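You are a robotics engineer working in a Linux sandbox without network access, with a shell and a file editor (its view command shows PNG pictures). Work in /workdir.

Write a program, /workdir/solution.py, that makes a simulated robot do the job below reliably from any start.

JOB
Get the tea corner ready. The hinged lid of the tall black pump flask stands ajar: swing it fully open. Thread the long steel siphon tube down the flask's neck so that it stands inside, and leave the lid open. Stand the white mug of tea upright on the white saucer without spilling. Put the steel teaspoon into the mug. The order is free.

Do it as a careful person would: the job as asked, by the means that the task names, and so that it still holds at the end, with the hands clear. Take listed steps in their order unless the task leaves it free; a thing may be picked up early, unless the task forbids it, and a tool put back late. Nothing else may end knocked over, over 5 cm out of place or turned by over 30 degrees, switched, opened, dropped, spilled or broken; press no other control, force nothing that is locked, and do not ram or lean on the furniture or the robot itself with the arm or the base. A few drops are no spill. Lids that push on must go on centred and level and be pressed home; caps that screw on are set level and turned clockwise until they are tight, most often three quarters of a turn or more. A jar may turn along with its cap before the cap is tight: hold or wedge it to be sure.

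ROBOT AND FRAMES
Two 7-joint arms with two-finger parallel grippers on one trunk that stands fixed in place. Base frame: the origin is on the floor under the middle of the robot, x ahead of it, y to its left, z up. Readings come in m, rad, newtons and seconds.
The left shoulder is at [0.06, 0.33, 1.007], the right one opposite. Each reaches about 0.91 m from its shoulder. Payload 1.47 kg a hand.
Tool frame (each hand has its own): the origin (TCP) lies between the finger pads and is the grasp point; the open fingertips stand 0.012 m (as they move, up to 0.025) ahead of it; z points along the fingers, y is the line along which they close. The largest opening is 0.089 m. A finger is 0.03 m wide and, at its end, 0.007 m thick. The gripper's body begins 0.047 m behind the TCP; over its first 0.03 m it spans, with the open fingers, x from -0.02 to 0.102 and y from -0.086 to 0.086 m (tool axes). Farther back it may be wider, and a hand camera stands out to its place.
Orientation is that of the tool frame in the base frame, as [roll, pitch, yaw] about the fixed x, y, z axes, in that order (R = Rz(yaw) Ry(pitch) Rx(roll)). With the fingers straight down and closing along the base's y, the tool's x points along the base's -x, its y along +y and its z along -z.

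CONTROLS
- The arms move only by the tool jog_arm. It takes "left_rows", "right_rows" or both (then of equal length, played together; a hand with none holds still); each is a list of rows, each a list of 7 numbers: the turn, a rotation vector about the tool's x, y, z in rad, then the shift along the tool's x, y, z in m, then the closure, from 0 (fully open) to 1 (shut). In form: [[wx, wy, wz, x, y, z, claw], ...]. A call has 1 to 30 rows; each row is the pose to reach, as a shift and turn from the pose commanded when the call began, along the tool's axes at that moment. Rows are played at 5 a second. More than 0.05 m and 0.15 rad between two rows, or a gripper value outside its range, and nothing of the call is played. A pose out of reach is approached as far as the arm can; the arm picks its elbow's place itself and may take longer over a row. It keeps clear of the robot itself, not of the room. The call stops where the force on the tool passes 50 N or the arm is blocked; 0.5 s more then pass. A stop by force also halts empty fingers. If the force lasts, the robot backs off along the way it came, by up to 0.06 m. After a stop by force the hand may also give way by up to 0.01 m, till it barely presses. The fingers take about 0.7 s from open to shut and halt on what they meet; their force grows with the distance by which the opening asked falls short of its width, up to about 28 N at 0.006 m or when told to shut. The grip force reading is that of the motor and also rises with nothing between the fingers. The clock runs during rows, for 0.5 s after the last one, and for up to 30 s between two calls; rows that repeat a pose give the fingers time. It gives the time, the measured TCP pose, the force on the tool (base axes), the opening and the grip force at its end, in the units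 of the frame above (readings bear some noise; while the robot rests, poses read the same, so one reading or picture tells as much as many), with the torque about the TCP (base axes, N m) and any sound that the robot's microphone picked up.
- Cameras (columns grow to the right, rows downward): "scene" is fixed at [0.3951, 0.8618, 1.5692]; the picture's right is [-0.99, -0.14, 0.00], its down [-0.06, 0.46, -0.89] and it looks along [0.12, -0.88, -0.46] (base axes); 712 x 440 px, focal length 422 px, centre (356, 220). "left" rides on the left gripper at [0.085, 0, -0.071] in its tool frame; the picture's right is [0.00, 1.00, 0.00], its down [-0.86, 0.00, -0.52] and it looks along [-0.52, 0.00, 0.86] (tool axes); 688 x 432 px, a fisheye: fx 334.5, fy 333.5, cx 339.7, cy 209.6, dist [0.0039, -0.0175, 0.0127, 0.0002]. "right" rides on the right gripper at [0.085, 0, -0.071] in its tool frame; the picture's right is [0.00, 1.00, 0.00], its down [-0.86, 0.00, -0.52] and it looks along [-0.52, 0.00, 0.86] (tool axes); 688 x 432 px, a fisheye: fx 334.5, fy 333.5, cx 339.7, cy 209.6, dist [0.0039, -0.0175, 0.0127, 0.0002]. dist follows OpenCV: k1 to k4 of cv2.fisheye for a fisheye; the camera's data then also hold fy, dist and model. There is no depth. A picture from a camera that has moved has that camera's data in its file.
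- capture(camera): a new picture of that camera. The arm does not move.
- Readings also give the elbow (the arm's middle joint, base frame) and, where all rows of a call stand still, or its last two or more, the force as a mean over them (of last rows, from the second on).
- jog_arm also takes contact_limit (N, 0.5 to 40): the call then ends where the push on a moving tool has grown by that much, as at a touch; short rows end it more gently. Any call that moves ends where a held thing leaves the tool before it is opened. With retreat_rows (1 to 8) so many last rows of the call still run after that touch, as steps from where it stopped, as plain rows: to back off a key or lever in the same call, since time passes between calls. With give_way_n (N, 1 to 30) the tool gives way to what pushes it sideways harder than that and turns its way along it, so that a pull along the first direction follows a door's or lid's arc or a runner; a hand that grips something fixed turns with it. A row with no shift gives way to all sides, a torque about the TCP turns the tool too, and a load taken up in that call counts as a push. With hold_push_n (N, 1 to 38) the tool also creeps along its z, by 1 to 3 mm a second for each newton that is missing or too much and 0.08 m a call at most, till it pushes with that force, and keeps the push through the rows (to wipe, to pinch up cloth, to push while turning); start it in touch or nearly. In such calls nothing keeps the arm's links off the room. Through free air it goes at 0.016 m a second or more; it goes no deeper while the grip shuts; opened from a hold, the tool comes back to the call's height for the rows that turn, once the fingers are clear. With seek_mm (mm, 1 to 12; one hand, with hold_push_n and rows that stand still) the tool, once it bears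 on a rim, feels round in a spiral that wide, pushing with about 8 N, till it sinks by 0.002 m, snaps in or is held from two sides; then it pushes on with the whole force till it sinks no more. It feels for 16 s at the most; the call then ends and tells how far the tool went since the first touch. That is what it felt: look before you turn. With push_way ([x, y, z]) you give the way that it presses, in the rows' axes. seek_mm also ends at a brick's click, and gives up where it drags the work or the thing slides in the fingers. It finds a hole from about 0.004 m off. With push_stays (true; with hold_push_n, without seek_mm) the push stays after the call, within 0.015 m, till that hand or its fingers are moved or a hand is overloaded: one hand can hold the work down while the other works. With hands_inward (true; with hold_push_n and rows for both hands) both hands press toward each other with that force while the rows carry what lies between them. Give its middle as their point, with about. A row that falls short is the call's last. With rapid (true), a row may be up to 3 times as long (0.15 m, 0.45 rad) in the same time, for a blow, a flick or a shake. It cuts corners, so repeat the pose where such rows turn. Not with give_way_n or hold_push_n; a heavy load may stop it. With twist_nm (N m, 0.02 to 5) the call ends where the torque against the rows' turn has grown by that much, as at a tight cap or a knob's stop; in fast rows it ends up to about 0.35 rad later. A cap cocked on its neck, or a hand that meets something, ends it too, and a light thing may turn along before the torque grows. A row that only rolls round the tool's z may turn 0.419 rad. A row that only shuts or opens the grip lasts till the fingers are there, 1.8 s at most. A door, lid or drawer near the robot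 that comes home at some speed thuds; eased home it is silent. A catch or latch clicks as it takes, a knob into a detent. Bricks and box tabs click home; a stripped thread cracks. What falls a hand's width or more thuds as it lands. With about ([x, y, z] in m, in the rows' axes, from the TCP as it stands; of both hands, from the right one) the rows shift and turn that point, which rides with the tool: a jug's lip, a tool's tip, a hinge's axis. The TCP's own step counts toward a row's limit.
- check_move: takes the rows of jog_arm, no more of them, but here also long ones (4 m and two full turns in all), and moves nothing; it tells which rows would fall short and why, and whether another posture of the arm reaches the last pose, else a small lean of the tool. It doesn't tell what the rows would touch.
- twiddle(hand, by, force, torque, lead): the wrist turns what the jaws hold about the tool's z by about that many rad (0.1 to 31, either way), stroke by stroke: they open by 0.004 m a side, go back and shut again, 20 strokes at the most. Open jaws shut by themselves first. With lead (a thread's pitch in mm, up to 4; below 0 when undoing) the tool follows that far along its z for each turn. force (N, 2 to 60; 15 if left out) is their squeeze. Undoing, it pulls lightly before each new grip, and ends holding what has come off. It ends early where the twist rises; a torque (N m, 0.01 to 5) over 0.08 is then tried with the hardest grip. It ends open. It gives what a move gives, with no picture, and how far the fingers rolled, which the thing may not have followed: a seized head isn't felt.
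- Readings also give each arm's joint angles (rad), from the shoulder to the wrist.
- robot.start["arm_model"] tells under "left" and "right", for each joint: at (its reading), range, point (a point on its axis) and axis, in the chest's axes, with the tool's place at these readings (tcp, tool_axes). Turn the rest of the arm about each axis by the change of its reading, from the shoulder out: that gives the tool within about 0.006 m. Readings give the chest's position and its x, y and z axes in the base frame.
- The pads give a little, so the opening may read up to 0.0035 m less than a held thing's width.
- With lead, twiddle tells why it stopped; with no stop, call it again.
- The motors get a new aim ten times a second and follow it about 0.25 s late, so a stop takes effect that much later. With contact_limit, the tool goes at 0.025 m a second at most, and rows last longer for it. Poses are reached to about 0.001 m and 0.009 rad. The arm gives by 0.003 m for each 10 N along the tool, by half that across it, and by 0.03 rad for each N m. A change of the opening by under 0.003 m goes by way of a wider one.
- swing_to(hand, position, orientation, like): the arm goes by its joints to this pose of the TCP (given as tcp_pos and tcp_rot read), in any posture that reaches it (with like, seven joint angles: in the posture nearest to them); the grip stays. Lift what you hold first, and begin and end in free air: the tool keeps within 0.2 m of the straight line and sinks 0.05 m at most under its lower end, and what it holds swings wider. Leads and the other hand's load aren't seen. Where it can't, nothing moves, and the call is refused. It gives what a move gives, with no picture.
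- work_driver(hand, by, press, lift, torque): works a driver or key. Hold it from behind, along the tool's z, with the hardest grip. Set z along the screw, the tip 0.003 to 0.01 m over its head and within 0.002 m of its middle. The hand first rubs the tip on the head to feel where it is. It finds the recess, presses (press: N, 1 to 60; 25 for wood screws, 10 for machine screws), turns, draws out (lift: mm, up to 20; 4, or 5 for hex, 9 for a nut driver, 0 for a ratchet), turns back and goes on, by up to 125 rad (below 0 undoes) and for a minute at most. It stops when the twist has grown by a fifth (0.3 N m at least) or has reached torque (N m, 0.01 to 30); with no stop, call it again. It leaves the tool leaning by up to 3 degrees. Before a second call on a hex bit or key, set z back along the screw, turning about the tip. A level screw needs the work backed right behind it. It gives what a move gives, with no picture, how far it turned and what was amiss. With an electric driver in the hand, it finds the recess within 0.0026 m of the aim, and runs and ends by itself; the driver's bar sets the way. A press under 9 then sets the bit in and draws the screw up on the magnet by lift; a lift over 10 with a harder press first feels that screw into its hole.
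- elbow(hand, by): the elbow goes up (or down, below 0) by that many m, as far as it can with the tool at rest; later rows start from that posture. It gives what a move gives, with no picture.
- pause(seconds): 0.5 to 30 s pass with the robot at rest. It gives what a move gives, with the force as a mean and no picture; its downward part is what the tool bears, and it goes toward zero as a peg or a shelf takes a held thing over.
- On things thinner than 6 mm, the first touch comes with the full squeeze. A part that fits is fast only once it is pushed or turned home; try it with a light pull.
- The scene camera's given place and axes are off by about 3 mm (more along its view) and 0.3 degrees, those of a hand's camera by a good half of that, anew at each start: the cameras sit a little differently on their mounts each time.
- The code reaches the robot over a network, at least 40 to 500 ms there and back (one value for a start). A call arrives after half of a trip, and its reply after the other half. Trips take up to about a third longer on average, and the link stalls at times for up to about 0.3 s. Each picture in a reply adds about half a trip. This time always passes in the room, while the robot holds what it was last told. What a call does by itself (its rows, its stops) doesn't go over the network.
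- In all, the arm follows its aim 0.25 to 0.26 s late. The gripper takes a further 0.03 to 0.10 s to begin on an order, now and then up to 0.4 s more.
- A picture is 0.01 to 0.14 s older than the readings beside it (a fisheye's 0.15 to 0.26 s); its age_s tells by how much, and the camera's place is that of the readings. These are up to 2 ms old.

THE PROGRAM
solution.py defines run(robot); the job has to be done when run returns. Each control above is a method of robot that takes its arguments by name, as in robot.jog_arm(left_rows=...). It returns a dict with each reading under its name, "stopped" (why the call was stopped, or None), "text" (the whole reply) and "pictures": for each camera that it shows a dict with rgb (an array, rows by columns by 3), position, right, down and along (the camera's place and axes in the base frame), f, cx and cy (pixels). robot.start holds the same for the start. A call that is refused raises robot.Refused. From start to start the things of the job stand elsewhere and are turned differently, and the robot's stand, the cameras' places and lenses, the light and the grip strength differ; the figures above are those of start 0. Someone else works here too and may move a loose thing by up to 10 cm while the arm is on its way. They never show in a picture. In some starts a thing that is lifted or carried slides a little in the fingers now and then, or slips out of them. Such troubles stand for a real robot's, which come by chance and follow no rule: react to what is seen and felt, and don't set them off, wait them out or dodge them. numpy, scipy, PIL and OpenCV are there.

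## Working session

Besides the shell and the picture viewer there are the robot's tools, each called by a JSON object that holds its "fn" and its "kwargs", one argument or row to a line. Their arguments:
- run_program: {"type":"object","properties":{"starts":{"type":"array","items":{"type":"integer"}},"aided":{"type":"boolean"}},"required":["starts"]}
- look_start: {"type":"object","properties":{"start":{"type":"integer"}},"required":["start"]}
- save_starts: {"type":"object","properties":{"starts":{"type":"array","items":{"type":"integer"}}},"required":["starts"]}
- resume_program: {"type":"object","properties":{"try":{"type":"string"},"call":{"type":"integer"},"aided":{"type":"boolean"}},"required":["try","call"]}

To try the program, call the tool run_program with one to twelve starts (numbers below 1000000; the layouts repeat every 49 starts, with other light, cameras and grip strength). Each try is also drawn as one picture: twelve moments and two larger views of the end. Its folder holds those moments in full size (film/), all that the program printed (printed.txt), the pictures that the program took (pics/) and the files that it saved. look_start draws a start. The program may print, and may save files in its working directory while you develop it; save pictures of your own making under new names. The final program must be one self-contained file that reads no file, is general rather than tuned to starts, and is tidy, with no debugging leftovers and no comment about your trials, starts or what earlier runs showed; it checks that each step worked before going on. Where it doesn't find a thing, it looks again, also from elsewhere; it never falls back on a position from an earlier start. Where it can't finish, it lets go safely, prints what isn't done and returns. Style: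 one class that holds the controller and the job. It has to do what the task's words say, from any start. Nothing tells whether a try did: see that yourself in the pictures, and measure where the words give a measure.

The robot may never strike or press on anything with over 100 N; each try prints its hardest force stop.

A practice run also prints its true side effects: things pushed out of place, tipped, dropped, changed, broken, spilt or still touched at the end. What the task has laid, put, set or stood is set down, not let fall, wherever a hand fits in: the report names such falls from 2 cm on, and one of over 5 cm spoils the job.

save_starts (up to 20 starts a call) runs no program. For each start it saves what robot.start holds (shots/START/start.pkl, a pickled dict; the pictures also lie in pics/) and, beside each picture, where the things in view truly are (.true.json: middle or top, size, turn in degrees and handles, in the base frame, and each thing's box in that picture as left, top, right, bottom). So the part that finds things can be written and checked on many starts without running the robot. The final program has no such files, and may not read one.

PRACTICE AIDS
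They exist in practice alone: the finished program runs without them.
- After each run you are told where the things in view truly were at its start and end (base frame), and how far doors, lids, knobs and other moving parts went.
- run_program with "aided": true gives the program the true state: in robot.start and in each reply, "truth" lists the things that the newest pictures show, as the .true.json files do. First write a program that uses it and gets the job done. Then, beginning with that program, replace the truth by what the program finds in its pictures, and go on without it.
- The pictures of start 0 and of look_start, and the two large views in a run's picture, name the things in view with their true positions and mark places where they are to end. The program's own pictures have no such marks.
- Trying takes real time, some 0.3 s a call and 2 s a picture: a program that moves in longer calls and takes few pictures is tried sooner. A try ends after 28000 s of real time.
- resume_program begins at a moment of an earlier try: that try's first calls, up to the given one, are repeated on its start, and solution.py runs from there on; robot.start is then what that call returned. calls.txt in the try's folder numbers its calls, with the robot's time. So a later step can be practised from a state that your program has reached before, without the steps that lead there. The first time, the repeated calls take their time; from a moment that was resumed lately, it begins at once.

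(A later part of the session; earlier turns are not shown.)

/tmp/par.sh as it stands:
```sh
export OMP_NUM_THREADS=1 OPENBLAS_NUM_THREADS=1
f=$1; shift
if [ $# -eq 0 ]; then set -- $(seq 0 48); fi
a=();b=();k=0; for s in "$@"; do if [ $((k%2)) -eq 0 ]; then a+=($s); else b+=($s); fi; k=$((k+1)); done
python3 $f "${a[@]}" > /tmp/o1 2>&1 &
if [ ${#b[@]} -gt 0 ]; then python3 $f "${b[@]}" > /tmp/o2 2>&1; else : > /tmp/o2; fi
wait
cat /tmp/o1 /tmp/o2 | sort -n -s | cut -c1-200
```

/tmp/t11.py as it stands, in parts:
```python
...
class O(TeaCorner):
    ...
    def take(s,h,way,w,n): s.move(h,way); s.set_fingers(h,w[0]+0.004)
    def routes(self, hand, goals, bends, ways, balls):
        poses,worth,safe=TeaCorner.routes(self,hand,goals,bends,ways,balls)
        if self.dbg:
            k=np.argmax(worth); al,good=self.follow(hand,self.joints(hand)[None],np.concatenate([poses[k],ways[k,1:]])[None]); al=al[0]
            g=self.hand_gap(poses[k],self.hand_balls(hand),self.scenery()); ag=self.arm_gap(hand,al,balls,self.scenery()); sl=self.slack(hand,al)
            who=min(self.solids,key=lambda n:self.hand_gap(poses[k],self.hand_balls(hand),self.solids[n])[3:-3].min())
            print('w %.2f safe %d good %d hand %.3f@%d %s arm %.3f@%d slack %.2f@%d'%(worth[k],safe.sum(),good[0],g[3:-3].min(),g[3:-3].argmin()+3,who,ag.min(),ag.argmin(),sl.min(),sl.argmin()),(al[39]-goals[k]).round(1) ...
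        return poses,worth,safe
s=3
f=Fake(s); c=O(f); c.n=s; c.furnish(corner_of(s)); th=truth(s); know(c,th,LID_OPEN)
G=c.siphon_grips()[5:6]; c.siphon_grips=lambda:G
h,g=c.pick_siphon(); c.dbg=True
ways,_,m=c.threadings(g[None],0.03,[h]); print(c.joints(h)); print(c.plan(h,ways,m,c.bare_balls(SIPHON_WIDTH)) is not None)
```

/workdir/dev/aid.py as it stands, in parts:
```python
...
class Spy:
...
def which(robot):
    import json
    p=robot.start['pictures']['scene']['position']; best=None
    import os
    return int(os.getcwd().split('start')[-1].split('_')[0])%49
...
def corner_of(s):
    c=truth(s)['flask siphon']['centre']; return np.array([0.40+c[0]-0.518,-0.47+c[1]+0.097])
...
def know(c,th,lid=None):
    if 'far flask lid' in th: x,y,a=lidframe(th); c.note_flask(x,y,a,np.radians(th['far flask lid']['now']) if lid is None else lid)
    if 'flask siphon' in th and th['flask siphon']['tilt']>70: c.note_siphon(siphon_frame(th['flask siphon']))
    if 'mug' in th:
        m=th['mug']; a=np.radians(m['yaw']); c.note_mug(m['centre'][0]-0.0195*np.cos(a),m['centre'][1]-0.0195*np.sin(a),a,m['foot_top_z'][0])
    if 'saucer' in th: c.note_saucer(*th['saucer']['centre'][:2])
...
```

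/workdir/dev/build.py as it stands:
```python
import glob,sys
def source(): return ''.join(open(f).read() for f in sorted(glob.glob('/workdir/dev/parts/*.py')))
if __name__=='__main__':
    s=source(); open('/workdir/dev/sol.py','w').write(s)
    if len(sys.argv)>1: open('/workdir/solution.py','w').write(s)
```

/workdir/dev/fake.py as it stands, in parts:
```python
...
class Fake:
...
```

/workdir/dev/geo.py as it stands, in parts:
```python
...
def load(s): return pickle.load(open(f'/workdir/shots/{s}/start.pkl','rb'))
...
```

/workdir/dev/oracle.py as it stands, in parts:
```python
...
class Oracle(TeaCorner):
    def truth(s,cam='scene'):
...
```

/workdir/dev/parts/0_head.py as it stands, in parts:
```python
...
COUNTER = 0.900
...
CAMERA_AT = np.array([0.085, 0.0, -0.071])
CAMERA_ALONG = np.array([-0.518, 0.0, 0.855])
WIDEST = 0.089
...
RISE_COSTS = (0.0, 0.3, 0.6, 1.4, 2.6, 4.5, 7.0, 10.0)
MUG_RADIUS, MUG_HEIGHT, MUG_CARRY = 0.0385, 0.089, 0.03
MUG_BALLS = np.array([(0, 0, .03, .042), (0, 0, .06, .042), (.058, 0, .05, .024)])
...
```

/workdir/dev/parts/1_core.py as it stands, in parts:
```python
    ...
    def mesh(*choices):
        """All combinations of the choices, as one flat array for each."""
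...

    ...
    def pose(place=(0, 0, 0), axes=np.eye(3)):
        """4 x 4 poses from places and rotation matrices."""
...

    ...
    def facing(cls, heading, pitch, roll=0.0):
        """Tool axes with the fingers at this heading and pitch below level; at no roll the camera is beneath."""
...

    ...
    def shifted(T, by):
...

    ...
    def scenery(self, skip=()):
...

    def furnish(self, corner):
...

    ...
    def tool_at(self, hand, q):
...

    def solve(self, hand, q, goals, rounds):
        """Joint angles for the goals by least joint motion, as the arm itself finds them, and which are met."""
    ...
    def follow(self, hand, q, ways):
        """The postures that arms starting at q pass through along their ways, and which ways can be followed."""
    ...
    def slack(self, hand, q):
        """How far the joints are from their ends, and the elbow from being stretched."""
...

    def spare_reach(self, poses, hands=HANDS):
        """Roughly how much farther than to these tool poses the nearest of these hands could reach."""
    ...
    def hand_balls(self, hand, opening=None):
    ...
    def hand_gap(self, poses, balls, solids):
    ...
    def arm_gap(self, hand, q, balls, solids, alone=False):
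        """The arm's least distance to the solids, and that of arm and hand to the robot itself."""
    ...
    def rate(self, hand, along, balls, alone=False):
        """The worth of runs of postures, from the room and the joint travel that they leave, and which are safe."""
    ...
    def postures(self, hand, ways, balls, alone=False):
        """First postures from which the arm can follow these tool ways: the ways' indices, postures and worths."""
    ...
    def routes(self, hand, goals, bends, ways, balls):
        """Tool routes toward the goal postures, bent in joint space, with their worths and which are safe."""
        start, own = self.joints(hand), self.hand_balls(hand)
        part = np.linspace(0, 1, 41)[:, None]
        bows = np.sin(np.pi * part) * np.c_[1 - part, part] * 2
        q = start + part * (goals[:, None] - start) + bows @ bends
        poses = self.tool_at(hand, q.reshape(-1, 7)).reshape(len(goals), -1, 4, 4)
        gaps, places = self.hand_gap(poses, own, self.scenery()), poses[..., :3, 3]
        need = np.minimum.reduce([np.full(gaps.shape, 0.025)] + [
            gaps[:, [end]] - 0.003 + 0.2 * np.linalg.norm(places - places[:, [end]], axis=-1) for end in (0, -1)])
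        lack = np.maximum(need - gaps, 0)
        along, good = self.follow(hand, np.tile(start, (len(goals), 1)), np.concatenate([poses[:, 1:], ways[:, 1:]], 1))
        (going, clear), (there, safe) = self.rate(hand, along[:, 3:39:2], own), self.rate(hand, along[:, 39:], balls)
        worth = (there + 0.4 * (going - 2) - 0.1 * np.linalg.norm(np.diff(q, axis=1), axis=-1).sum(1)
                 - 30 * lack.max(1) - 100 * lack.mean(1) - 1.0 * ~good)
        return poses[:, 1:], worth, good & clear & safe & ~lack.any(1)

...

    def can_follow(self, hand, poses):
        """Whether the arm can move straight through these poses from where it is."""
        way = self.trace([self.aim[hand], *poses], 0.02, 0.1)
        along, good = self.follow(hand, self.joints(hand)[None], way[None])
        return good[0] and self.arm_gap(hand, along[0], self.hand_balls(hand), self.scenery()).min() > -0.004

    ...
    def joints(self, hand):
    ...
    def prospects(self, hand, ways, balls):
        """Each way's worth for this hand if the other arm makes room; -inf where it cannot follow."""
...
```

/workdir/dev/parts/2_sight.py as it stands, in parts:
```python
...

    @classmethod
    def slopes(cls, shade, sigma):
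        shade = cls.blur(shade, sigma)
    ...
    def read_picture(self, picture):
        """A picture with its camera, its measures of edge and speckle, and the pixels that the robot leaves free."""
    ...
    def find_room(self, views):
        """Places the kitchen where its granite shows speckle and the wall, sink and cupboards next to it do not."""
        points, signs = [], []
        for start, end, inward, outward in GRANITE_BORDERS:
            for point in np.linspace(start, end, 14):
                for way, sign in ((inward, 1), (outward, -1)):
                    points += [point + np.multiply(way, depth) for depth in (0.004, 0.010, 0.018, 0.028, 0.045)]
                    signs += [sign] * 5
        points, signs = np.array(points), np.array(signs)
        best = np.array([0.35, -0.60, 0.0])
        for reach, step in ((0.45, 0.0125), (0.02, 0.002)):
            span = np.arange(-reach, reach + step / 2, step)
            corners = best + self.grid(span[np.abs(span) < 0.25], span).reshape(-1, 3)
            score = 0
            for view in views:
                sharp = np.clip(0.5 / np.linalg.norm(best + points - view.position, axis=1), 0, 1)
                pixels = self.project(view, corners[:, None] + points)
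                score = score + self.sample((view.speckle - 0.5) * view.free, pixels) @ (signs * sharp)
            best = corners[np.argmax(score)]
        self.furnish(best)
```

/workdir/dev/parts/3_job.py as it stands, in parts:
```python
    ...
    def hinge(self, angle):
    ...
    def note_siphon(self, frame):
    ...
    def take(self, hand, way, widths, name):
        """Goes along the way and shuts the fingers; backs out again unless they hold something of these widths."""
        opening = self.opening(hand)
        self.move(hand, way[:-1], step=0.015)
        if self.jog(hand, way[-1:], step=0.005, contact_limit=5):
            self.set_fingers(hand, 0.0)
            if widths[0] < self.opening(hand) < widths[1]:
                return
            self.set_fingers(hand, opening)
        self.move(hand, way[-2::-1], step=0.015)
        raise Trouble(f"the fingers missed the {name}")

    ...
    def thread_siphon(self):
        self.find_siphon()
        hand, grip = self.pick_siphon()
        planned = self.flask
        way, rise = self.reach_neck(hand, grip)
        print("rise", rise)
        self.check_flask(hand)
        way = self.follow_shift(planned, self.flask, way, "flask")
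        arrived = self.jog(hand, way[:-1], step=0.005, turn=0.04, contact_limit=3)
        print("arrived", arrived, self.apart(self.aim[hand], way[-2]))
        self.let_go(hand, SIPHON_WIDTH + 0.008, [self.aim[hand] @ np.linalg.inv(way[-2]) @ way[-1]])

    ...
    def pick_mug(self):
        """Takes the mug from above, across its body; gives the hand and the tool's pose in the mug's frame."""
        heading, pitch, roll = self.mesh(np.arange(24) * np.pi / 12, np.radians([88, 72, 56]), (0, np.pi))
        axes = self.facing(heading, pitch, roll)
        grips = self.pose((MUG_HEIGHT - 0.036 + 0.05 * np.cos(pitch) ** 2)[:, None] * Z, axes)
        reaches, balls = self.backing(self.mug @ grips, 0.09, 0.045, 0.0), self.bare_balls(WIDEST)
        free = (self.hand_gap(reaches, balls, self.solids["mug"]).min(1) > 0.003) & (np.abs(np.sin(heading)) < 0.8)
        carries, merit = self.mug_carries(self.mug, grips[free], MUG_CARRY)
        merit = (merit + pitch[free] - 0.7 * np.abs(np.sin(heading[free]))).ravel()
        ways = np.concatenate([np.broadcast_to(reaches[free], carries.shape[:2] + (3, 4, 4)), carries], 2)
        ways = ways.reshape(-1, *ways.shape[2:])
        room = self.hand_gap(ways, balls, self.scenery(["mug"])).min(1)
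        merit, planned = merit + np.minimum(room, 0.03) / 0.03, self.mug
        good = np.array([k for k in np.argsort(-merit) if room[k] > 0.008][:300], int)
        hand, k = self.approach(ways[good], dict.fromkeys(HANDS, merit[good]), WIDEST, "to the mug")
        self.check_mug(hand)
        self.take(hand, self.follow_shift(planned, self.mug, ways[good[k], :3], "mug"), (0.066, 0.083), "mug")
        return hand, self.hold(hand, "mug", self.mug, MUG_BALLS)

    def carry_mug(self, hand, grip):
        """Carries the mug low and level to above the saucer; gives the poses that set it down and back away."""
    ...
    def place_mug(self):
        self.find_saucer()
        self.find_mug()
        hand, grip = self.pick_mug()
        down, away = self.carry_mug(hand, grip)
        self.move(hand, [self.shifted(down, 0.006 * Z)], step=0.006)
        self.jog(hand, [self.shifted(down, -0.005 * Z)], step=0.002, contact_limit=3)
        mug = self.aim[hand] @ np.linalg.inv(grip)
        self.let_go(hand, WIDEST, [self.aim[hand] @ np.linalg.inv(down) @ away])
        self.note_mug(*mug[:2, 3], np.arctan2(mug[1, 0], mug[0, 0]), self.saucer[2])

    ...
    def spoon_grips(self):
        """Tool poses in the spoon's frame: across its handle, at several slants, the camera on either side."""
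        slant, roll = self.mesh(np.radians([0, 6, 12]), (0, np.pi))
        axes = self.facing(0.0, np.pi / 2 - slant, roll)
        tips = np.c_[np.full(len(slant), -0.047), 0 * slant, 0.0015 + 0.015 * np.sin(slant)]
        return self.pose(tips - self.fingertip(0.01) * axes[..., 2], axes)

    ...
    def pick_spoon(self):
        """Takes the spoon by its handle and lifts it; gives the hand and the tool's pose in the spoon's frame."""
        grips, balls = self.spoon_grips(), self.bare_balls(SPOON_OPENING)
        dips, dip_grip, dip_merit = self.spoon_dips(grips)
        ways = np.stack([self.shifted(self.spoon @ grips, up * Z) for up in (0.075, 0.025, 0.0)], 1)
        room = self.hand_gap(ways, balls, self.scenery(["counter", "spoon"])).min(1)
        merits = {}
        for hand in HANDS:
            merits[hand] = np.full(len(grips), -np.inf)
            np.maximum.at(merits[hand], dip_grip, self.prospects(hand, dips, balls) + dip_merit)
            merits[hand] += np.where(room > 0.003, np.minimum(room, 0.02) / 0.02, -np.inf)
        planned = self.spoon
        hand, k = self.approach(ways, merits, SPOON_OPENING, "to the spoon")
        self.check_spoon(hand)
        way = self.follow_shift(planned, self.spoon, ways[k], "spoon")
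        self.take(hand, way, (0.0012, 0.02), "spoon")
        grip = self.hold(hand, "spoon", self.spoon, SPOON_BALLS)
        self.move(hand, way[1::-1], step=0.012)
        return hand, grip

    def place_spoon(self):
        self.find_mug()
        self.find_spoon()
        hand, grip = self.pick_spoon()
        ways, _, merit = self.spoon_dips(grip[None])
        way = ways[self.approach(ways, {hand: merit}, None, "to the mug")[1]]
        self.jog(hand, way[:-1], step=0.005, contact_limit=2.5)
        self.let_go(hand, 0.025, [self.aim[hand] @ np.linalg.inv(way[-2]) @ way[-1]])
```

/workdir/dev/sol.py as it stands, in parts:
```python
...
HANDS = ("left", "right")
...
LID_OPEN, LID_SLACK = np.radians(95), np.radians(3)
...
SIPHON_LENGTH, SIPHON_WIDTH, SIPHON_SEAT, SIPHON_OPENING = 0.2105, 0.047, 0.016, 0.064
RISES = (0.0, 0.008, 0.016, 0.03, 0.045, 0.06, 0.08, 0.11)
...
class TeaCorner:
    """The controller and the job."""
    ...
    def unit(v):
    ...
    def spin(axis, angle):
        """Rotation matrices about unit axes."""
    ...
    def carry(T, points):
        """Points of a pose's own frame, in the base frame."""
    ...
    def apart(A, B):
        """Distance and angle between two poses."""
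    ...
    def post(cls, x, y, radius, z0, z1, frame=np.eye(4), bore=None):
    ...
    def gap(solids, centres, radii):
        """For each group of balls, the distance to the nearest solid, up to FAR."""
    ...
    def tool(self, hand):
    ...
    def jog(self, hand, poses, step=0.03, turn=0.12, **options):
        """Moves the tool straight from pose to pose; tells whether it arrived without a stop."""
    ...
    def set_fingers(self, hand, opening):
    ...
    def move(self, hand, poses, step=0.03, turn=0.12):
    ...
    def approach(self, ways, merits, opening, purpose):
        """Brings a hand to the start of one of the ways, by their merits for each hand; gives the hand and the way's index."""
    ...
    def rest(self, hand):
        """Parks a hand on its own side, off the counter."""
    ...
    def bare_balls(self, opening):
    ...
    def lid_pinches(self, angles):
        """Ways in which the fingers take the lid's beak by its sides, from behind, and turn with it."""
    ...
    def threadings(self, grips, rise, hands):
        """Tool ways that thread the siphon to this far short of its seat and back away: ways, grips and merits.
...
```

```bash
cd /workdir && python3 - <<'E'
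p='dev/parts/1_core.py'; s=open(p).read()
s=s.replace('''            gaps[:, [end]] - 0.003 + 0.2 * np.linalg.norm(places - places[:, [end]], axis=-1) for end in (0, -1)])''','''            np.minimum(gaps[:, [end]] - 0.003, 0.011) + 0.12 * np.linalg.norm(places - places[:, [end]], axis=-1)
            for end in (0, -1)])''')
open(p,'w').write(s)
E
python3 dev/build.py; python3 /tmp/t11.py; cat > /tmp/t12.py <<'E'
import sys; sys.path.insert(0,'/workdir/dev')
from fake import *
s=48
f=Fake(s); c=TeaCorner(f); c.furnish(corner_of(s)); th=truth(s); know(c,th)
for lo,hi in ((34,96),(34,65),(34,50),(50,96),(65,96)):
  for strokes,opening in [(c.lid_pushes,0.0),(c.lid_pinches,0.075)]:
    ways,merit=strokes(np.radians(np.linspace(lo,hi,7))); b=c.bare_balls(opening)
    tot=c.hand_gap(ways,b,c.scenery(['lid'])).min(1); r=c.spare_reach(ways).min(1)>0; g=r&(tot>0.01)
    print(lo,hi,strokes.__name__,len(ways),(tot>0.01).sum(),r.sum(),g.sum(),[np.isfinite(c.prospects(h,ways[g][:400],b)).sum() for h in HANDS])
ways,merit=c.lid_pinches(np.radians(np.linspace(34,65,7))); g=(c.hand_gap(ways,b,c.scenery(['lid'])).min(1)>0.01)
w=ways[g]; print(c.spare_reach(w).min(1)); print(w[0,[0,2,-2,-1],:3,3],w[0,[0,-1],:3,2])
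ch=c.chain['right']; q=c.rng.uniform(ch.range[:,0],ch.range[:,1],(400,7)); q,met=c.solve('right',q,np.tile(w[0,0],(400,1,1)),40); q=q[met]
al,good=c.follow('right',q,np.tile(w[0],(len(q),1,1,1))); print(len(q),good.sum()); al=al[good]
sl=c.slack('right',al).min(1); al=al[sl>0.04]; print(len(al))
for n in c.solids: print(n,np.round(np.sort(c.arm_gap('right',al.reshape(-1,7),b,c.solids[n],True).reshape(len(al),-1).min(1))[-3:],3))
E
python3 /tmp/t12.py
```

```text
[-0.691 -0.783  0.737  2.325  0.601  1.486  1.385]
w -1.12 safe 0 good 1 hand -0.021@36 lid arm 0.025@0 slack 0.41@44 [ 0.2  0.1 -0.1 -0.   0.  -0.2 -0.2]
w -0.12 safe 0 good 1 hand 0.042@36 lid arm 0.025@0 slack 0.40@15 [-0.5 -0.2  0.2  0.1 -0.   0.3  0.4]
w 0.05 safe 0 good 1 hand -0.000@30 walls arm 0.025@0 slack 0.31@15 [-0.2 -0.   0.1  0.   0.   0.1  0.1]
w 0.02 safe 0 good 1 hand -0.006@36 lid arm 0.023@35 slack 0.37@46 [ 0.5  0.1 -0.3 -0.1 -0.1 -0.3 -0.3]
w 0.01 safe 0 good 1 hand 0.010@36 lid arm 0.023@16 slack 0.44@46 [ 0.3  0.1 -0.2 -0.  -0.  -0.2 -0.2]
w 0.33 safe 0 good 1 hand -0.010@35 lid arm 0.025@0 slack 0.46@42 [ 0.1  0.  -0.1 -0.  -0.  -0.1 -0.1]
w 0.05 safe 0 good 1 hand 0.008@35 walls arm 0.011@22 slack 0.33@23 [ 0.1  0.  -0.  -0.  -0.  -0.  -0. ]
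w 0.13 safe 0 good 1 hand 0.012@36 lid arm 0.007@24 slack 0.31@24 [-0. -0.  0.  0.  0.  0.  0.]
w 0.09 safe 0 good 1 hand 0.016@36 flask arm 0.018@36 slack 0.36@46 [ 0.6  0.1 -0.3 -0.1 -0.1 -0.3 -0.3]
w 0.52 safe 0 good 1 hand -0.004@36 flask arm 0.025@0 slack 0.45@44 [ 0.3  0.1 -0.1 -0.  -0.  -0.2 -0.1]
w 0.20 safe 0 good 1 hand -0.003@36 lid arm 0.005@20 slack 0.40@46 [ 0.4  0.1 -0.2 -0.  -0.  -0.3 -0.2]
w 0.32 safe 0 good 1 hand 0.003@36 lid arm 0.018@15 slack 0.34@15 [ 0.3  0.1 -0.2 -0.  -0.  -0.2 -0.2]
w 0.46 safe 0 good 1 hand 0.003@36 flask arm 0.025@0 slack 0.43@46 [ 0.3  0.1 -0.2 -0.  -0.  -0.2 -0.2]
w 0.57 safe 0 good 1 hand 0.012@35 lid arm 0.025@0 slack 0.40@24 [ 0.3  0.1 -0.1 -0.  -0.  -0.2 -0.1]
w 0.51 safe 0 good 1 hand 0.015@35 lid arm 0.025@0 slack 0.43@28 [ 0.2  0.  -0.1 -0.  -0.  -0.1 -0.1]
w 0.35 safe 0 good 1 hand -0.003@36 flask arm 0.025@0 slack 0.46@42 [ 0.2  0.  -0.1 -0.  -0.  -0.1 -0.1]
False
34 96 lid_pushes 2260 11 0 0 [np.int64(0), np.int64(0)]
34 96 lid_pinches 66 11 36 11 [np.int64(0), np.int64(0)]
34 65 lid_pushes 2342 9 0 0 [np.int64(0), np.int64(0)]
34 65 lid_pinches 66 11 36 11 [np.int64(0), np.int64(11)]
34 50 lid_pushes 2309 10 0 0 [np.int64(0), np.int64(0)]
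34 50 lid_pinches 66 11 36 11 [np.int64(0), np.int64(11)]
50 96 lid_pushes 2452 101 0 0 [np.int64(0), np.int64(0)]
50 96 lid_pinches 66 22 66 22 [np.int64(0), np.int64(11)]
65 96 lid_pushes 2423 177 2 2 [np.int64(0), np.int64(2)]
65 96 lid_pinches 66 43 66 43 [np.int64(0), np.int64(32)]
[0.118 0.108 0.098 0.106 0.096 0.086 0.094 0.084 0.074 0.082 0.072]
[[ 0.701 -0.268  1.298]
 [ 0.756 -0.258  1.277]
 [ 0.692 -0.27   1.318]
 [ 0.639 -0.28   1.309]] [[ 0.917  0.178 -0.358]
 [ 0.967  0.187  0.174]]
173 38
38
counter [0.025 0.025 0.025]
walls [0.025 0.025 0.025]
cabinet [0.025 0.025 0.025]
tap [0.025 0.025 0.025]
bottles [0.025 0.025 0.025]
flask [0.025 0.025 0.025]
lid [0.025 0.025 0.025]
siphon [0.025 0.025 0.025]
mug [0.025 0.025 0.025]
saucer [0.025 0.025 0.025]
spoon [0.025 0.025 0.025]
```

```bash
cd /workdir && python3 - <<'E'
p='dev/parts/1_core.py'; s=open(p).read()
a=s.index('    def routes('); b=s.index('    def can_follow(')
s=s[:a]+'''    def routes(self, hand, goals, bends, ways, balls):
        """Tool routes toward the goal postures, with their worths and which are safe.

        A row of bends bows a route in joint space, and shifts the tool early, midway and late.
        """
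        start, own, part = self.joints(hand), self.hand_balls(hand), np.linspace(0, 1, 41)
        done = np.interp(part, (0, 0.12, 0.88, 1), (0, 0.04, 0.96, 1))[:, None]
        q = start + done * (goals[:, None] - start) + np.sin(np.pi * done) * bends[:, None, :7]
        shifts = np.array([np.interp(part, (0, 0.15, 0.5, 0.85, 1), knot) for knot in np.eye(5)[1:4]]).T
        poses = self.shifted(self.tool_at(hand, q.reshape(-1, 7)).reshape(len(goals), -1, 4, 4),
                             0.15 * shifts @ bends[:, 7:].reshape(-1, 3, 3))
        gaps, places = self.hand_gap(poses, own, self.scenery()), poses[..., :3, 3]
        need = np.minimum.reduce([np.full(gaps.shape, 0.025)] + [
            np.minimum(gaps[:, [end]] - 0.003, 0.011) + 0.12 * np.linalg.norm(places - places[:, [end]], axis=-1)
            for end in (0, -1)])
        lack = np.maximum(need - gaps, 0)
        along, good = self.follow(hand, np.tile(start, (len(goals), 1)), np.concatenate([poses[:, 1:], ways[:, 1:]], 1))
        (going, clear), (there, safe) = self.rate(hand, along[:, 3:39:2], own), self.rate(hand, along[:, 39:], balls)
        worth = (there + 0.4 * (going - 2) - 0.1 * np.linalg.norm(np.diff(along[:, :40], axis=1), axis=-1).sum(1)
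                 - 30 * lack.max(1) - 100 * lack.mean(1) - 1.0 * ~good)
        return poses[:, 1:], worth, good & clear & safe & ~lack.any(1)

    def plan(self, hand, ways, merit=0.0, balls=None):
        """Picks one of the tool ways and breeds a free route to its start: (way's index, route), or None."""
        balls, best, bred = self.hand_balls(hand) if balls is None else balls, None, []
        index, goals, hope = self.postures(hand, ways, balls)
        merit = np.broadcast_to(merit, len(ways))[index]
        hope = hope + merit - 0.1 * np.linalg.norm(goals - self.joints(hand), axis=1)
        order = np.argsort(-hope)
        backs = np.zeros((len(order), 16))
        backs[:, 7:10], backs[:, 13:] = -0.3 * self.aim[hand][:3, 2], -0.5 * ways[index, 0, :3, 2]
        tries = [(goal, backs[goal] * back) for goal in order[:32] for back in (0, 1)]
        for generation in range(20 if len(order) else 0):
            picked, bends = (np.array(part) for part in zip(*tries))
            routes, worth, safe = self.routes(hand, goals[picked], bends, ways[index[picked]], balls)
            worth += merit[picked]
            k = np.argmax(worth + 1000 * safe)
            if safe[k] and (best is None or worth[k] > best[0]):
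                best = worth[k], index[picked[k]], routes[k]
            if best and best[0] > hope.max() - 0.3 - 0.15 * generation:
                break
            bred = sorted(bred + list(zip(worth + safe, tries)), key=lambda entry: -entry[0])[:12]
            tries = [(goal, bend + self.rng.normal(0, spread, 16) * (self.rng.random(16) < 0.5))
                     for _, (goal, bend) in bred for spread in (0.1, 0.2, 0.3, 0.5)]
            tries += [(goal, backs[goal] + self.rng.normal(0, 0.3, 16)) for goal in self.rng.choice(order[:200], 16)]
        return best and best[1:]

'''+s[b:]
open(p,'w').write(s)
E
python3 dev/build.py; python3 /tmp/t11.py;  time bash /tmp/par.sh /tmp/t1.py 3 48 21 44 14 37 28 31
```

```text
[-0.69  -0.785  0.736  2.325  0.601  1.486  1.385]
w -0.23 safe 0 good 1 hand -0.006@34 flask arm 0.025@0 slack 0.42@46 [-0.2 -0.   0.1  0.   0.   0.1  0.1]
w 0.39 safe 0 good 1 hand -0.004@34 flask arm 0.025@0 slack 0.41@46 [ 0.3  0.  -0.2 -0.  -0.  -0.2 -0.2]
w 0.71 safe 0 good 1 hand 0.015@36 lid arm 0.016@25 slack 0.40@30 [ 0.1  0.  -0.1 -0.  -0.  -0.1 -0.1]
w 0.45 safe 0 good 1 hand 0.008@36 lid arm 0.015@25 slack 0.38@26 [ 0.2  0.  -0.1 -0.  -0.  -0.1 -0.1]
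w 0.68 safe 0 good 1 hand 0.015@36 lid arm 0.016@26 slack 0.36@30 [ 0.2  0.  -0.1 -0.  -0.  -0.1 -0.1]
w 0.72 safe 0 good 1 hand 0.013@36 lid arm 0.019@26 slack 0.36@28 [ 0.2  0.  -0.1 -0.  -0.  -0.1 -0.1]
w 0.79 safe 0 good 1 hand 0.013@36 lid arm 0.025@33 slack 0.27@33 [-0.6 -0.1  0.3  0.1  0.1  0.4  0.4]
w 0.72 safe 0 good 1 hand 0.013@36 lid arm 0.022@33 slack 0.26@33 [-0.6 -0.1  0.3  0.1  0.1  0.4  0.3]
w 0.95 safe 0 good 1 hand 0.018@36 lid arm 0.025@0 slack 0.39@28 [ 0.2  0.  -0.1 -0.  -0.  -0.1 -0.1]
w 0.73 safe 0 good 1 hand 0.018@36 lid arm 0.025@0 slack 0.32@31 [ 0.1  0.  -0.1 -0.  -0.  -0.1 -0.1]
w 0.96 safe 0 good 1 hand 0.022@36 lid arm 0.025@0 slack 0.42@29 [-0. -0.  0.  0.  0.  0.  0.]
w 0.81 safe 0 good 1 hand 0.021@35 walls arm 0.018@26 slack 0.34@28 [ 0.2  0.  -0.1 -0.  -0.  -0.1 -0.1]
w 0.99 safe 0 good 1 hand 0.020@36 lid arm 0.023@12 slack 0.34@27 [ 0.3  0.1 -0.2 -0.  -0.  -0.2 -0.2]
w 0.85 safe 0 good 1 hand 0.022@36 lid arm 0.025@0 slack 0.33@32 [ 0.  0. -0. -0. -0. -0. -0.]
w 0.98 safe 0 good 1 hand 0.026@36 lid arm 0.025@0 slack 0.40@33 [ 0.1  0.  -0.1 -0.  -0.  -0.1 -0.1]
w 0.94 safe 0 good 1 hand 0.021@35 walls arm 0.025@0 slack 0.43@30 [ 0.1  0.  -0.  -0.  -0.  -0.  -0. ]
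w 0.99 safe 0 good 1 hand 0.019@36 lid arm 0.025@0 slack 0.41@29 [ 0.2  0.  -0.1 -0.  -0.  -0.1 -0.1]
w 1.04 safe 0 good 1 hand 0.029@36 walls arm 0.025@0 slack 0.39@31 [-0.1 -0.   0.1  0.   0.   0.1  0.1]
w 1.06 safe 1 good 1 hand 0.016@19 flask arm 0.025@0 slack 0.40@33 [ 0.3  0.1 -0.2 -0.  -0.  -0.2 -0.2]
True
 3  -70 lid r 73 2s  ['siphon:r'] rise 0.03 206 8s
14  -59 lid r 85 2s  ['lid:r', 'siphon:r'] rise 0.03 257 11s
21   -5 lid r 84 2s  ['lid:r', 'siphon:r'] rise 0.08 225 12s
28  -49 lid r 81 2s  ['siphon:r'] rise 0.03 253 10s
31  -63 lid r 80 2s  ['siphon:r'] rise 0.03 210 6s
37    6 lid r 86 2s  ['lid:r', 'siphon:l'] rise 0.045 275 9s
44  -11 lid r 84 2s  ['lid:r', "siphon's tube:r", 'siphon:l'] rise 0.03 398 16s
48   10 2x lid r 133 10s  ['lid:r', 'siphon:r'] rise 0.045 295 7s
real	0m55.800s
user	1m39.653s
sys	0m3.817s
```

```bash
cd /workdir && sed -i "s/            print('w %.2f safe/            print(np.round(g[[0,1,2,3,4,33,34,35,36,37,38,39]]*1000),[min(self.solids,key=lambda n:self.hand_gap(poses[k,j],self.hand_balls(hand),self.solids[n])) for j in (37,38,39)],np.round(np.linalg.norm(poses[k,33:,:3,3]-poses[k,-1,:3,3],axis=1)*1000))\n            if 0: print('w %.2f safe/" /tmp/t11.py && python3 /tmp/t11.py | tail -12
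```

```text
[50. 50. 50. 50. 50. 34. 26. 25. 18. 18. 27. 19.] ['flask', 'walls', 'flask'] [189. 144. 113.  84.  56.  28.   0.]
[50. 50. 50. 50. 50. 45. 30. 27. 18. 14. 27. 19.] ['lid', 'flask', 'flask'] [205. 149. 116.  86.  57.  28.   0.]
[50. 50. 50. 50. 50. 48. 38. 34. 22. 15. 29. 19.] ['lid', 'flask', 'flask'] [204. 162. 128.  96.  64.  32.   0.]
[50. 50. 50. 50. 50. 35. 22. 21. 22. 17. 26. 19.] ['lid', 'walls', 'flask'] [212. 159. 124.  92.  61.  30.   0.]
[50. 50. 50. 50. 50. 40. 32. 30. 20. 16. 28. 19.] ['flask', 'walls', 'flask'] [187. 144. 113.  85.  56.  28.   0.]
[50. 50. 50. 50. 50. 32. 23. 22. 22. 16. 26. 19.] ['flask', 'walls', 'flask'] [199. 151. 118.  88.  58.  29.   0.]
[50. 50. 50. 50. 50. 50. 38. 35. 26. 16. 28. 19.] ['lid', 'flask', 'flask'] [211. 167. 132.  99.  66.  33.   0.]
[50. 50. 50. 50. 50. 30. 21. 21. 23. 22. 26. 19.] ['lid', 'walls', 'flask'] [203. 163. 129.  97.  65.  32.   0.]
[50. 50. 50. 50. 50. 40. 27. 25. 19. 18. 27. 19.] ['lid', 'walls', 'flask'] [201. 155. 122.  91.  61.  30.   0.]
[50. 50. 50. 50. 50. 37. 31. 29. 29. 17. 26. 19.] ['flask', 'flask', 'flask'] [192. 155. 124.  93.  62.  31.   0.]
[50. 50. 50. 50. 50. 39. 26. 25. 25. 24. 27. 19.] ['lid', 'walls', 'flask'] [212. 170. 135. 101.  68.  34.   0.]
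True
```

```bash
cd /workdir && python3 - <<'E'
p='dev/parts/1_core.py'; s=open(p).read()
s=s.replace("np.full(gaps.shape, 0.025)]","np.full(gaps.shape, 0.022)]").replace("0.003, 0.011) + 0.12 *","0.003, 0.010) + 0.06 *")
open(p,'w').write(s)
E
python3 dev/build.py; cat > /tmp/t13.py <<'E'
import sys; sys.path.insert(0,'/workdir/dev')
from fake import *
for s in [int(a) for a in sys.argv[1:]]:
    f=Fake(s); c=TeaCorner(f); c.furnish(corner_of(s)); th=truth(s); know(c,th,LID_OPEN); line='%d '%s
    for sl in (-10,0,12,28,44,56,68):
        axes=c.facing(0.0,*c.mesh(np.radians([sl]),(0,np.pi))); G=c.pose(0.003*Z-0.013*axes[...,2],axes); res='--'
        for rise in RISES:
            w,g,m=c.threadings(G,rise,HANDS); ok=[h[0] for h in HANDS if np.isfinite(c.prospects(h,w,c.bare_balls(SIPHON_WIDTH))).any()]
            if ok: res='%d%s'%(rise*1000,''.join(ok)); break
        line+=' %d:%s'%(sl,res)
    print(line,flush=True)
E
bash /tmp/par.sh /tmp/t13.py 21 37 48 44 3 5 2 36
```

```text
2  -10:45r 0:45r 12:30r 28:30r 44:45r 56:60r 68:110r
3  -10:45r 0:45lr 12:30lr 28:30r 44:16r 56:30r 68:--
5  -10:45r 0:45lr 12:30l 28:30l 44:30lr 56:30l 68:45l
21  -10:110r 0:80lr 12:60r 28:60r 44:80r 56:80r 68:110r
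36  -10:45r 0:45lr 12:30lr 28:30lr 44:30r 56:30r 68:45r
37  -10:110lr 0:60lr 12:45l 28:30l 44:45l 56:60lr 68:110lr
44  -10:60lr 0:45lr 12:30l 28:60lr 44:60r 56:60r 68:110lr
48  -10:60r 0:60r 12:45r 28:45r 44:60r 56:60r 68:110r
```

```bash
cd /workdir && df -h . | tail -1 && python3 - <<'E'
p='dev/parts/2_sight.py'; s=open(p).read()
s=s.replace('''    @classmethod
    def grid(''','''    def look(self, points, own, distance, slope, earlier=()):
        """Takes a picture of these points with an empty hand's camera, from a place away from the earlier views."""
        rand, count, target = self.rng.uniform, 2500, np.mean(points, 0)
        axes = self.facing(rand(-np.pi, np.pi, count), rand(*slope, count), rand(-np.pi, np.pi, count))
        places = target - axes[..., 2] * rand(*distance, (count, 1))
        poses = self.pose(places, axes @ self.spin(Y, CAMERA_SQUINT)) @ self.pose(-CAMERA_AT)
        free = (self.hand_gap(poses, self.bare_balls(WIDEST), self.scenery()) > 0.04) & (self.spare_reach(poses) > 0.02)
        poses, places, axes = poses[free], places[free], axes[free]
        rays = points - places[:, None]
        x, y, z = np.moveaxis(rays @ axes, -1, 0)
        lines = points[:, None] - rays[:, :, None] * np.linspace(0.15, 0.9, 12)[:, None]
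        clear = self.gap(self.scenery([*own, "counter"]), lines, np.full(12, 0.01)) > 0
        merit = 5 * np.mean(clear & (np.abs(x) < 0.42 * z) & (np.abs(y) < z), 1)
        for view in earlier:
            merit += 2 * np.minimum(np.linalg.norm(axes[..., 2] - self.unit(target - view.position), axis=1), 0.9)
        best = np.argsort(-merit)[:120]
        merits = {hand: merit[best] for hand in HANDS if not len(self.load[hand])}
        return self.capture(self.approach(poses[best, None], merits, WIDEST, "to look")[0])

    @classmethod
    def grid(''')
s=s.replace("        self.furnish(best)","        self.furnish(best + (0.004, -0.003, 0))")
open(p,'w').write(s)
p='dev/parts/0_head.py'; s=open(p).read()
s=s.replace("CAMERA_ALONG = np.array([-0.518, 0.0, 0.855])","CAMERA_SQUINT = 0.34")
s=s.replace("0.0385, 0.089, 0.03","0.0385, 0.089, 0.042")
open(p,'w').write(s)

p='dev/parts/3_job.py'; s=open(p).read()
s=s.replace('''        if self.jog(hand, way[-1:], step=0.005, contact_limit=5):
''','''        self.jog(hand, way[-1:], step=0.004, contact_limit=4)
        if self.apart(self.tool(hand), way[-1])[0] < 0.007:
''')
s=s.replace("tips = np.c_[np.full(len(slant), -0.047), 0 * slant, 0.0015 + 0.015 * np.sin(slant)]","tips = np.c_[np.full(len(slant), -0.042), 0 * slant, 0.015 * np.sin(slant)]")
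s=s.replace("for up in (0.075, 0.025, 0.0)], 1)","for up in (0.075, 0.02, -0.003)], 1)")
s=s.replace('''        down, away = self.carry_mug(hand, grip)
        self.move(hand, [self.shifted(down, 0.006 * Z)], step=0.006)
        self.jog(hand, [self.shifted(down, -0.005 * Z)], step=0.002, contact_limit=3)''','''        down, away = self.carry_mug(hand, grip)
        self.check_saucer(hand)
        self.jog(hand, [self.shifted(down, -0.005 * Z)], step=0.003, contact_limit=3)''')
s=s.replace('''        self.jog(hand, way[:-1], step=0.005, contact_limit=2.5)''','''        self.check_mug(hand)
        self.jog(hand, way[:-1], step=0.005, contact_limit=2.5)''')
s=s.replace('''        print("rise", rise)
''','''        self.rise = rise
''').replace('''        print("arrived", arrived, self.apart(self.aim[hand], way[-2]))
''','''        self.arrived = arrived, self.apart(self.aim[hand], way[-2])[0]
''')
open(p,'w').write(s)
E
python3 dev/build.py
cat > dev/collect.py <<'E'
"aided run of the whole job with real looks; stores tagged pictures with the truth"
from aid import *
import traceback
class Collect(TeaCorner):
    def setup(s): s.th={}; s.data=[]; s.stage='start'; s.notes=[]; s.merge(s.robot.start.get('truth'))
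    def merge(s,ts):
        for t in ts or []: s.th[t['name']]=t
    def capture(s,cam):
        r=s.robot.capture(camera=cam); s.merge(r['truth']); p=dict(r['pictures'][cam]); v=s.read_picture(p)
        p['png']=cv2.imencode('.png',p.pop('rgb'))[1]
        s.data.append(dict(tag=s.tag,stage=s.stage,cam=cam,pic=p,th=s.th,seen=[t['name'] for t in r['truth']],now={k:v for k,v in s.now.items() if k not in('pictures','text','truth')},load=dict(s.load),siphon=getattr(s,'siphon',None)))
        return v
    def fresh(s,tag):
        s.tag=tag; s.th=dict(s.th); return s.capture('scene')
    def only(s,name):
        if name in s.th: know(s,{name:s.th[name]})
    def flask_points(s): return np.r_[s.carry(s.flask,[(0,0,1.05),(.13,0,1.15),(0,0,1.17),(-.1,0,1.1)]),s.carry(s.hinge(s.lid),[(.19,0,0),(.07,0,.04)])]
    def find_flask(s):
        v=s.fresh('find_flask'); s.only('far flask lid'); s.look(s.flask_points(),['flask','lid'],(0.3,0.42),(0,0.8),[v]); s.only('far flask lid')
    def chk(s,tag,h,name): s.fresh(tag); s.capture(h); s.only(name)
    def check_flask(s,h): s.chk('check_flask',h,'far flask lid')
    def check_mug(s,h): s.chk('check_mug',h,'mug')
    def check_saucer(s,h): s.chk('check_saucer',h,'saucer')
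    def check_spoon(s,h): s.chk('check_spoon',h,'teaspoon')
    def find_mug(s): s.only('mug')
    def find_saucer(s): s.only('saucer')
    def find_spoon(s): s.only('teaspoon')
    def find_siphon(s):
        t=s.th.get('flask siphon')
        if t: s.note_siphon(s.pose(np.array(t['centre'])+0.092*s.siphon[:3,2],s.siphon[:3,:3]))
    def check_siphon(s,h): s.fresh('check_siphon'); s.capture(h); s.find_siphon()
    def let_go(s,h,o,way):
        TeaCorner.let_go(s,h,o,way); s.fresh('let_go'); s.capture(h)
    def survey(s):
        s.fresh('survey')
        for y0,y1 in ((0.45,0.78),(0.12,0.5)):
            pts=s.corner+s.grid(np.linspace(0.04,0.3,3),np.linspace(y0,y1,3),COUNTER+0.02).reshape(-1,3)
            s.look(pts,['mug','saucer','spoon','siphon'],(0.3,0.38),(1.0,1.57))
    def step(s,name,f,thing):
        s.stage=name
        for k in range(2):
            try: f(); break
            except Trouble as e:
                s.notes.append(name+'! '+str(e)); s.fresh('trouble')
                for h in HANDS:
                    if len(s.load[h]): s.set_fingers(h,0.06); s.load[h]=np.zeros((0,4))
def run(robot):
    n=which(robot); r=Spy(robot,False); r.pics=type('N',(),{'append':lambda s,x:0})(); c=Collect(r); c.setup(); c.furnish(corner_of(n)); know(c,truth(n)); t0=time.time()
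    try:
        c.survey(); c.step('mug',c.place_mug,'mug'); c.step('spoon',c.place_spoon,'teaspoon')
        c.solids['spoon']=[c.post(*c.mug[:2,3],0.06,0.95,1.05)]
        c.fresh('done_spoon'); c.look(c.mug[:3,3]+np.array([(.06,0,.12),(-.06,0,.12),(0,.06,.12),(0,-.06,.12),(0,0,0)]),['mug','saucer','spoon'],(0.22,0.3),(0.9,1.57))
        c.step('lid',c.open_lid,'far flask lid'); c.step('siphon',c.thread_siphon,'flask siphon')
        c.notes.append('rise %s %s'%(getattr(c,'rise',None),getattr(c,'arrived',None)))
        c.fresh('done_siphon'); c.look(c.carry(c.flask,[(0,0,1.16),(.025,0,1.155),(-.025,0,1.155),(0,0,1.25)]),['siphon'],(0.18,0.3),(0.6,1.3))
        for h in HANDS: c.rest(h)
    except Exception as e: traceback.print_exc()
    print(c.notes,'%.0fs'%(time.time()-t0),c.now['time_s'])
    pickle.dump(dict(n=n,data=c.data,log=r.log,start={k:v for k,v in robot.start.items() if k!='pictures'}),open('data.pkl','wb'))
E
cat > solution.py <<'E'
import sys
sys.path.insert(0,'/workdir/dev')
from collect import run
E
```

```text
/dev/vda        252G  1.9G   80G   3% /
```

{"fn": "run_program", "kwargs": {
  "starts": [70,3],
  "aided": true
}}

```text
start 70: the program ran to its end; ended at 229 s after 93 calls; force stops 0; side effects: none; picture: runs/013_start70/film.png
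truly, at the start (base frame, m): far flask lid middle [0.679, -0.268, 1.243], turned to 34.3 degrees (shut 0.0, open 95.0); flask siphon middle [0.418, -0.147, 0.915], turned 148.0 degrees; mug middle [0.589, 0.181, 0.945], turned -25.0 degrees; saucer middle [0.414, 0.119, 0.911], turned 90.0 degrees; teaspoon middle [0.512, 0.005, 0.907], turned 1.0 degrees; far flask pump middle [0.652, -0.265, 1.251], slid to -0.0 (shut 0.0, open 0.022); pump flask middle [0.7, -0.27, 1.046], turned 84.0 degrees
truly, at the end (base frame, m): far flask lid middle [0.592, -0.26, 1.263], turned to 95.0 degrees (shut 0.0, open 95.0); flask siphon middle [0.685, -0.274, 1.074], turned 122.0 degrees; mug middle [0.431, 0.111, 0.952], turned -25.0 degrees; saucer middle [0.414, 0.119, 0.911], turned 90.0 degrees; teaspoon middle [0.395, 0.097, 0.981], turned 50.0 degrees
truly, parts that move: far flask lid turns from 0 (shut) to 95 (open) degrees: 34.3 at the start, 33.9 to 95 on the way, 95 at the end; far flask pump slides from 0 (shut) to 22 (open) mm: -0 at the start, -0 to -0 on the way, -0 at the end; soap bottle flip cap turns from 0 (shut) to 160 (open) degrees: 152 at the start, 152 to 152 on the way, 152 at the end; tap spout turns from 0 (shut) to 115 (open) degrees: 0 at the start, 0 to 0 on the way, 0 at the end; tap lever turns from 0 (shut) to 45 (open) degrees: -0 at the start, -0 to -0 on the way, -0 at the end; far window handle turns from 0 (shut) to 90 (open) degrees: 0 at the start, 0 to 0 on the way, 0 at the end
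['rise 0.08 (True, np.float64(0.0))'] 429s 229.1

start 3: the program ran to its end; ended at 149 s after 69 calls; force stops 0; side effects: none; picture: runs/013_start3/film.png
truly, at the start (base frame, m): far flask lid middle [0.57, -0.26, 1.243], turned to 34.3 degrees (shut 0.0, open 95.0); flask siphon middle [0.368, -0.097, 0.915], turned 148.0 degrees; flask top [0.573, -0.268, 0.949], turned 20.0 degrees; mug middle [0.53, 0.215, 0.945], turned -74.0 degrees; saucer middle [0.326, 0.22, 0.911], turned 15.0 degrees; teaspoon middle [0.377, 0.07, 0.907], turned -9.0 degrees; pump flask middle [0.578, -0.28, 1.046], turned 20.0 degrees; far flask pump middle [0.561, -0.235, 1.251], slid to -0.0 (shut 0.0, open 0.022); bottle cap middle [0.626, 0.064, 1.187], turned -140.0 degrees; soap bottle flip cap middle [0.705, 0.204, 1.106], turned to 152.0 degrees (shut 0.0, open 160.0); bottle cap middle [0.703, 0.138, 1.187], turned -132.0 degrees; tap spout middle [0.701, 0.546, 1.162], turned to 0.0 degrees (shut 0.0, open 115.0); water bottle middle [0.626, 0.064, 1.045], turned -140.0 degrees
truly, at the end (base frame, m): far flask lid middle [0.541, -0.178, 1.263], turned to 95.0 degrees (shut 0.0, open 95.0); flask siphon middle [0.571, -0.268, 1.074], turned -160.0 degrees; mug middle [0.331, 0.202, 0.952], turned -74.0 degrees; saucer middle [0.326, 0.22, 0.911], turned 15.0 degrees; teaspoon middle [0.377, 0.07, 0.907], turned -9.0 degrees
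truly, parts that move: far flask lid turns from 0 (shut) to 95 (open) degrees: 34.3 at the start, 34.3 to 95 on the way, 95 at the end; far flask pump slides from 0 (shut) to 22 (open) mm: -0 at the start, -0 to -0 on the way, -0 at the end; soap bottle flip cap turns from 0 (shut) to 160 (open) degrees: 152 at the start, 152 to 152 on the way, 152 at the end; tap spout turns from 0 (shut) to 115 (open) degrees: 0 at the start, 0 to 0 on the way, 0 at the end; tap lever turns from 0 (shut) to 45 (open) degrees: -0 at the start, -0 to -0 on the way, -0 at the end; far window handle turns from 0 (shut) to 90 (open) degrees: 0 at the start, 0 to 0 on the way, 0 at the end
['spoon! no safe way found to the spoon', 'spoon! no safe way found to the spoon', 'rise 0.03 (True, np.float64(0.0))'] 311s 149.3
```

```bash
cd /workdir && ls -la runs/013_start70 runs/013_start3 | head -30 && ls -la --time-style=full-iso runs/013_start70/pics/000_scene.png runs/013_start3/pics/000_scene.png runs/013_start*/data.pkl; nproc
```

```text
runs/013_start3:
total 14628
drwxr-xr-x  4 agent agent     4096 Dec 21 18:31 .
drwxr-xr-x 23 agent agent     4096 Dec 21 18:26 ..
-rw-r--r--  1 agent agent     1251 Jan  1  1970 calls.txt
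-rw-r--r--  1 agent agent 13350410 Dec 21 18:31 data.pkl
drwxr-xr-x  2 agent agent     4096 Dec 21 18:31 film
-rw-r--r--  1 agent agent  1594185 Jan  1  1970 film.png
drwxr-xr-x  2 agent agent     4096 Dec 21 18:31 pics
-rw-r--r--  1 agent agent      131 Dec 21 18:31 printed.txt
-rw-r--r--  1 agent agent       69 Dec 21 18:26 solution.py

runs/013_start70:
total 16012
drwxr-xr-x  4 agent agent     4096 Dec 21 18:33 .
drwxr-xr-x 23 agent agent     4096 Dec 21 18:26 ..
-rw-r--r--  1 agent agent     1708 Jan  1  1970 calls.txt
-rw-r--r--  1 agent agent 14799286 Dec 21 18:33 data.pkl
drwxr-xr-x  2 agent agent     4096 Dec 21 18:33 film
-rw-r--r--  1 agent agent  1563507 Jan  1  1970 film.png
drwxr-xr-x  2 agent agent     4096 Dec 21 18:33 pics
-rw-r--r--  1 agent agent       49 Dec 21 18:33 printed.txt
-rw-r--r--  1 agent agent       69 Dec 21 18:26 solution.py
-rw-r--r-- 1 agent agent 13350410 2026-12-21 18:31:15.027148432 +0000 runs/013_start3/data.pkl
-rw-r--r-- 1 agent agent   419515 1970-01-01 00:00:00.000000000 +0000 runs/013_start3/pics/000_scene.png
-rw-r--r-- 1 agent agent 14799286 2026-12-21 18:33:13.831150202 +0000 runs/013_start70/data.pkl
-rw-r--r-- 1 agent agent   425246 1970-01-01 00:00:00.000000000 +0000 runs/013_start70/pics/000_scene.png
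2
```

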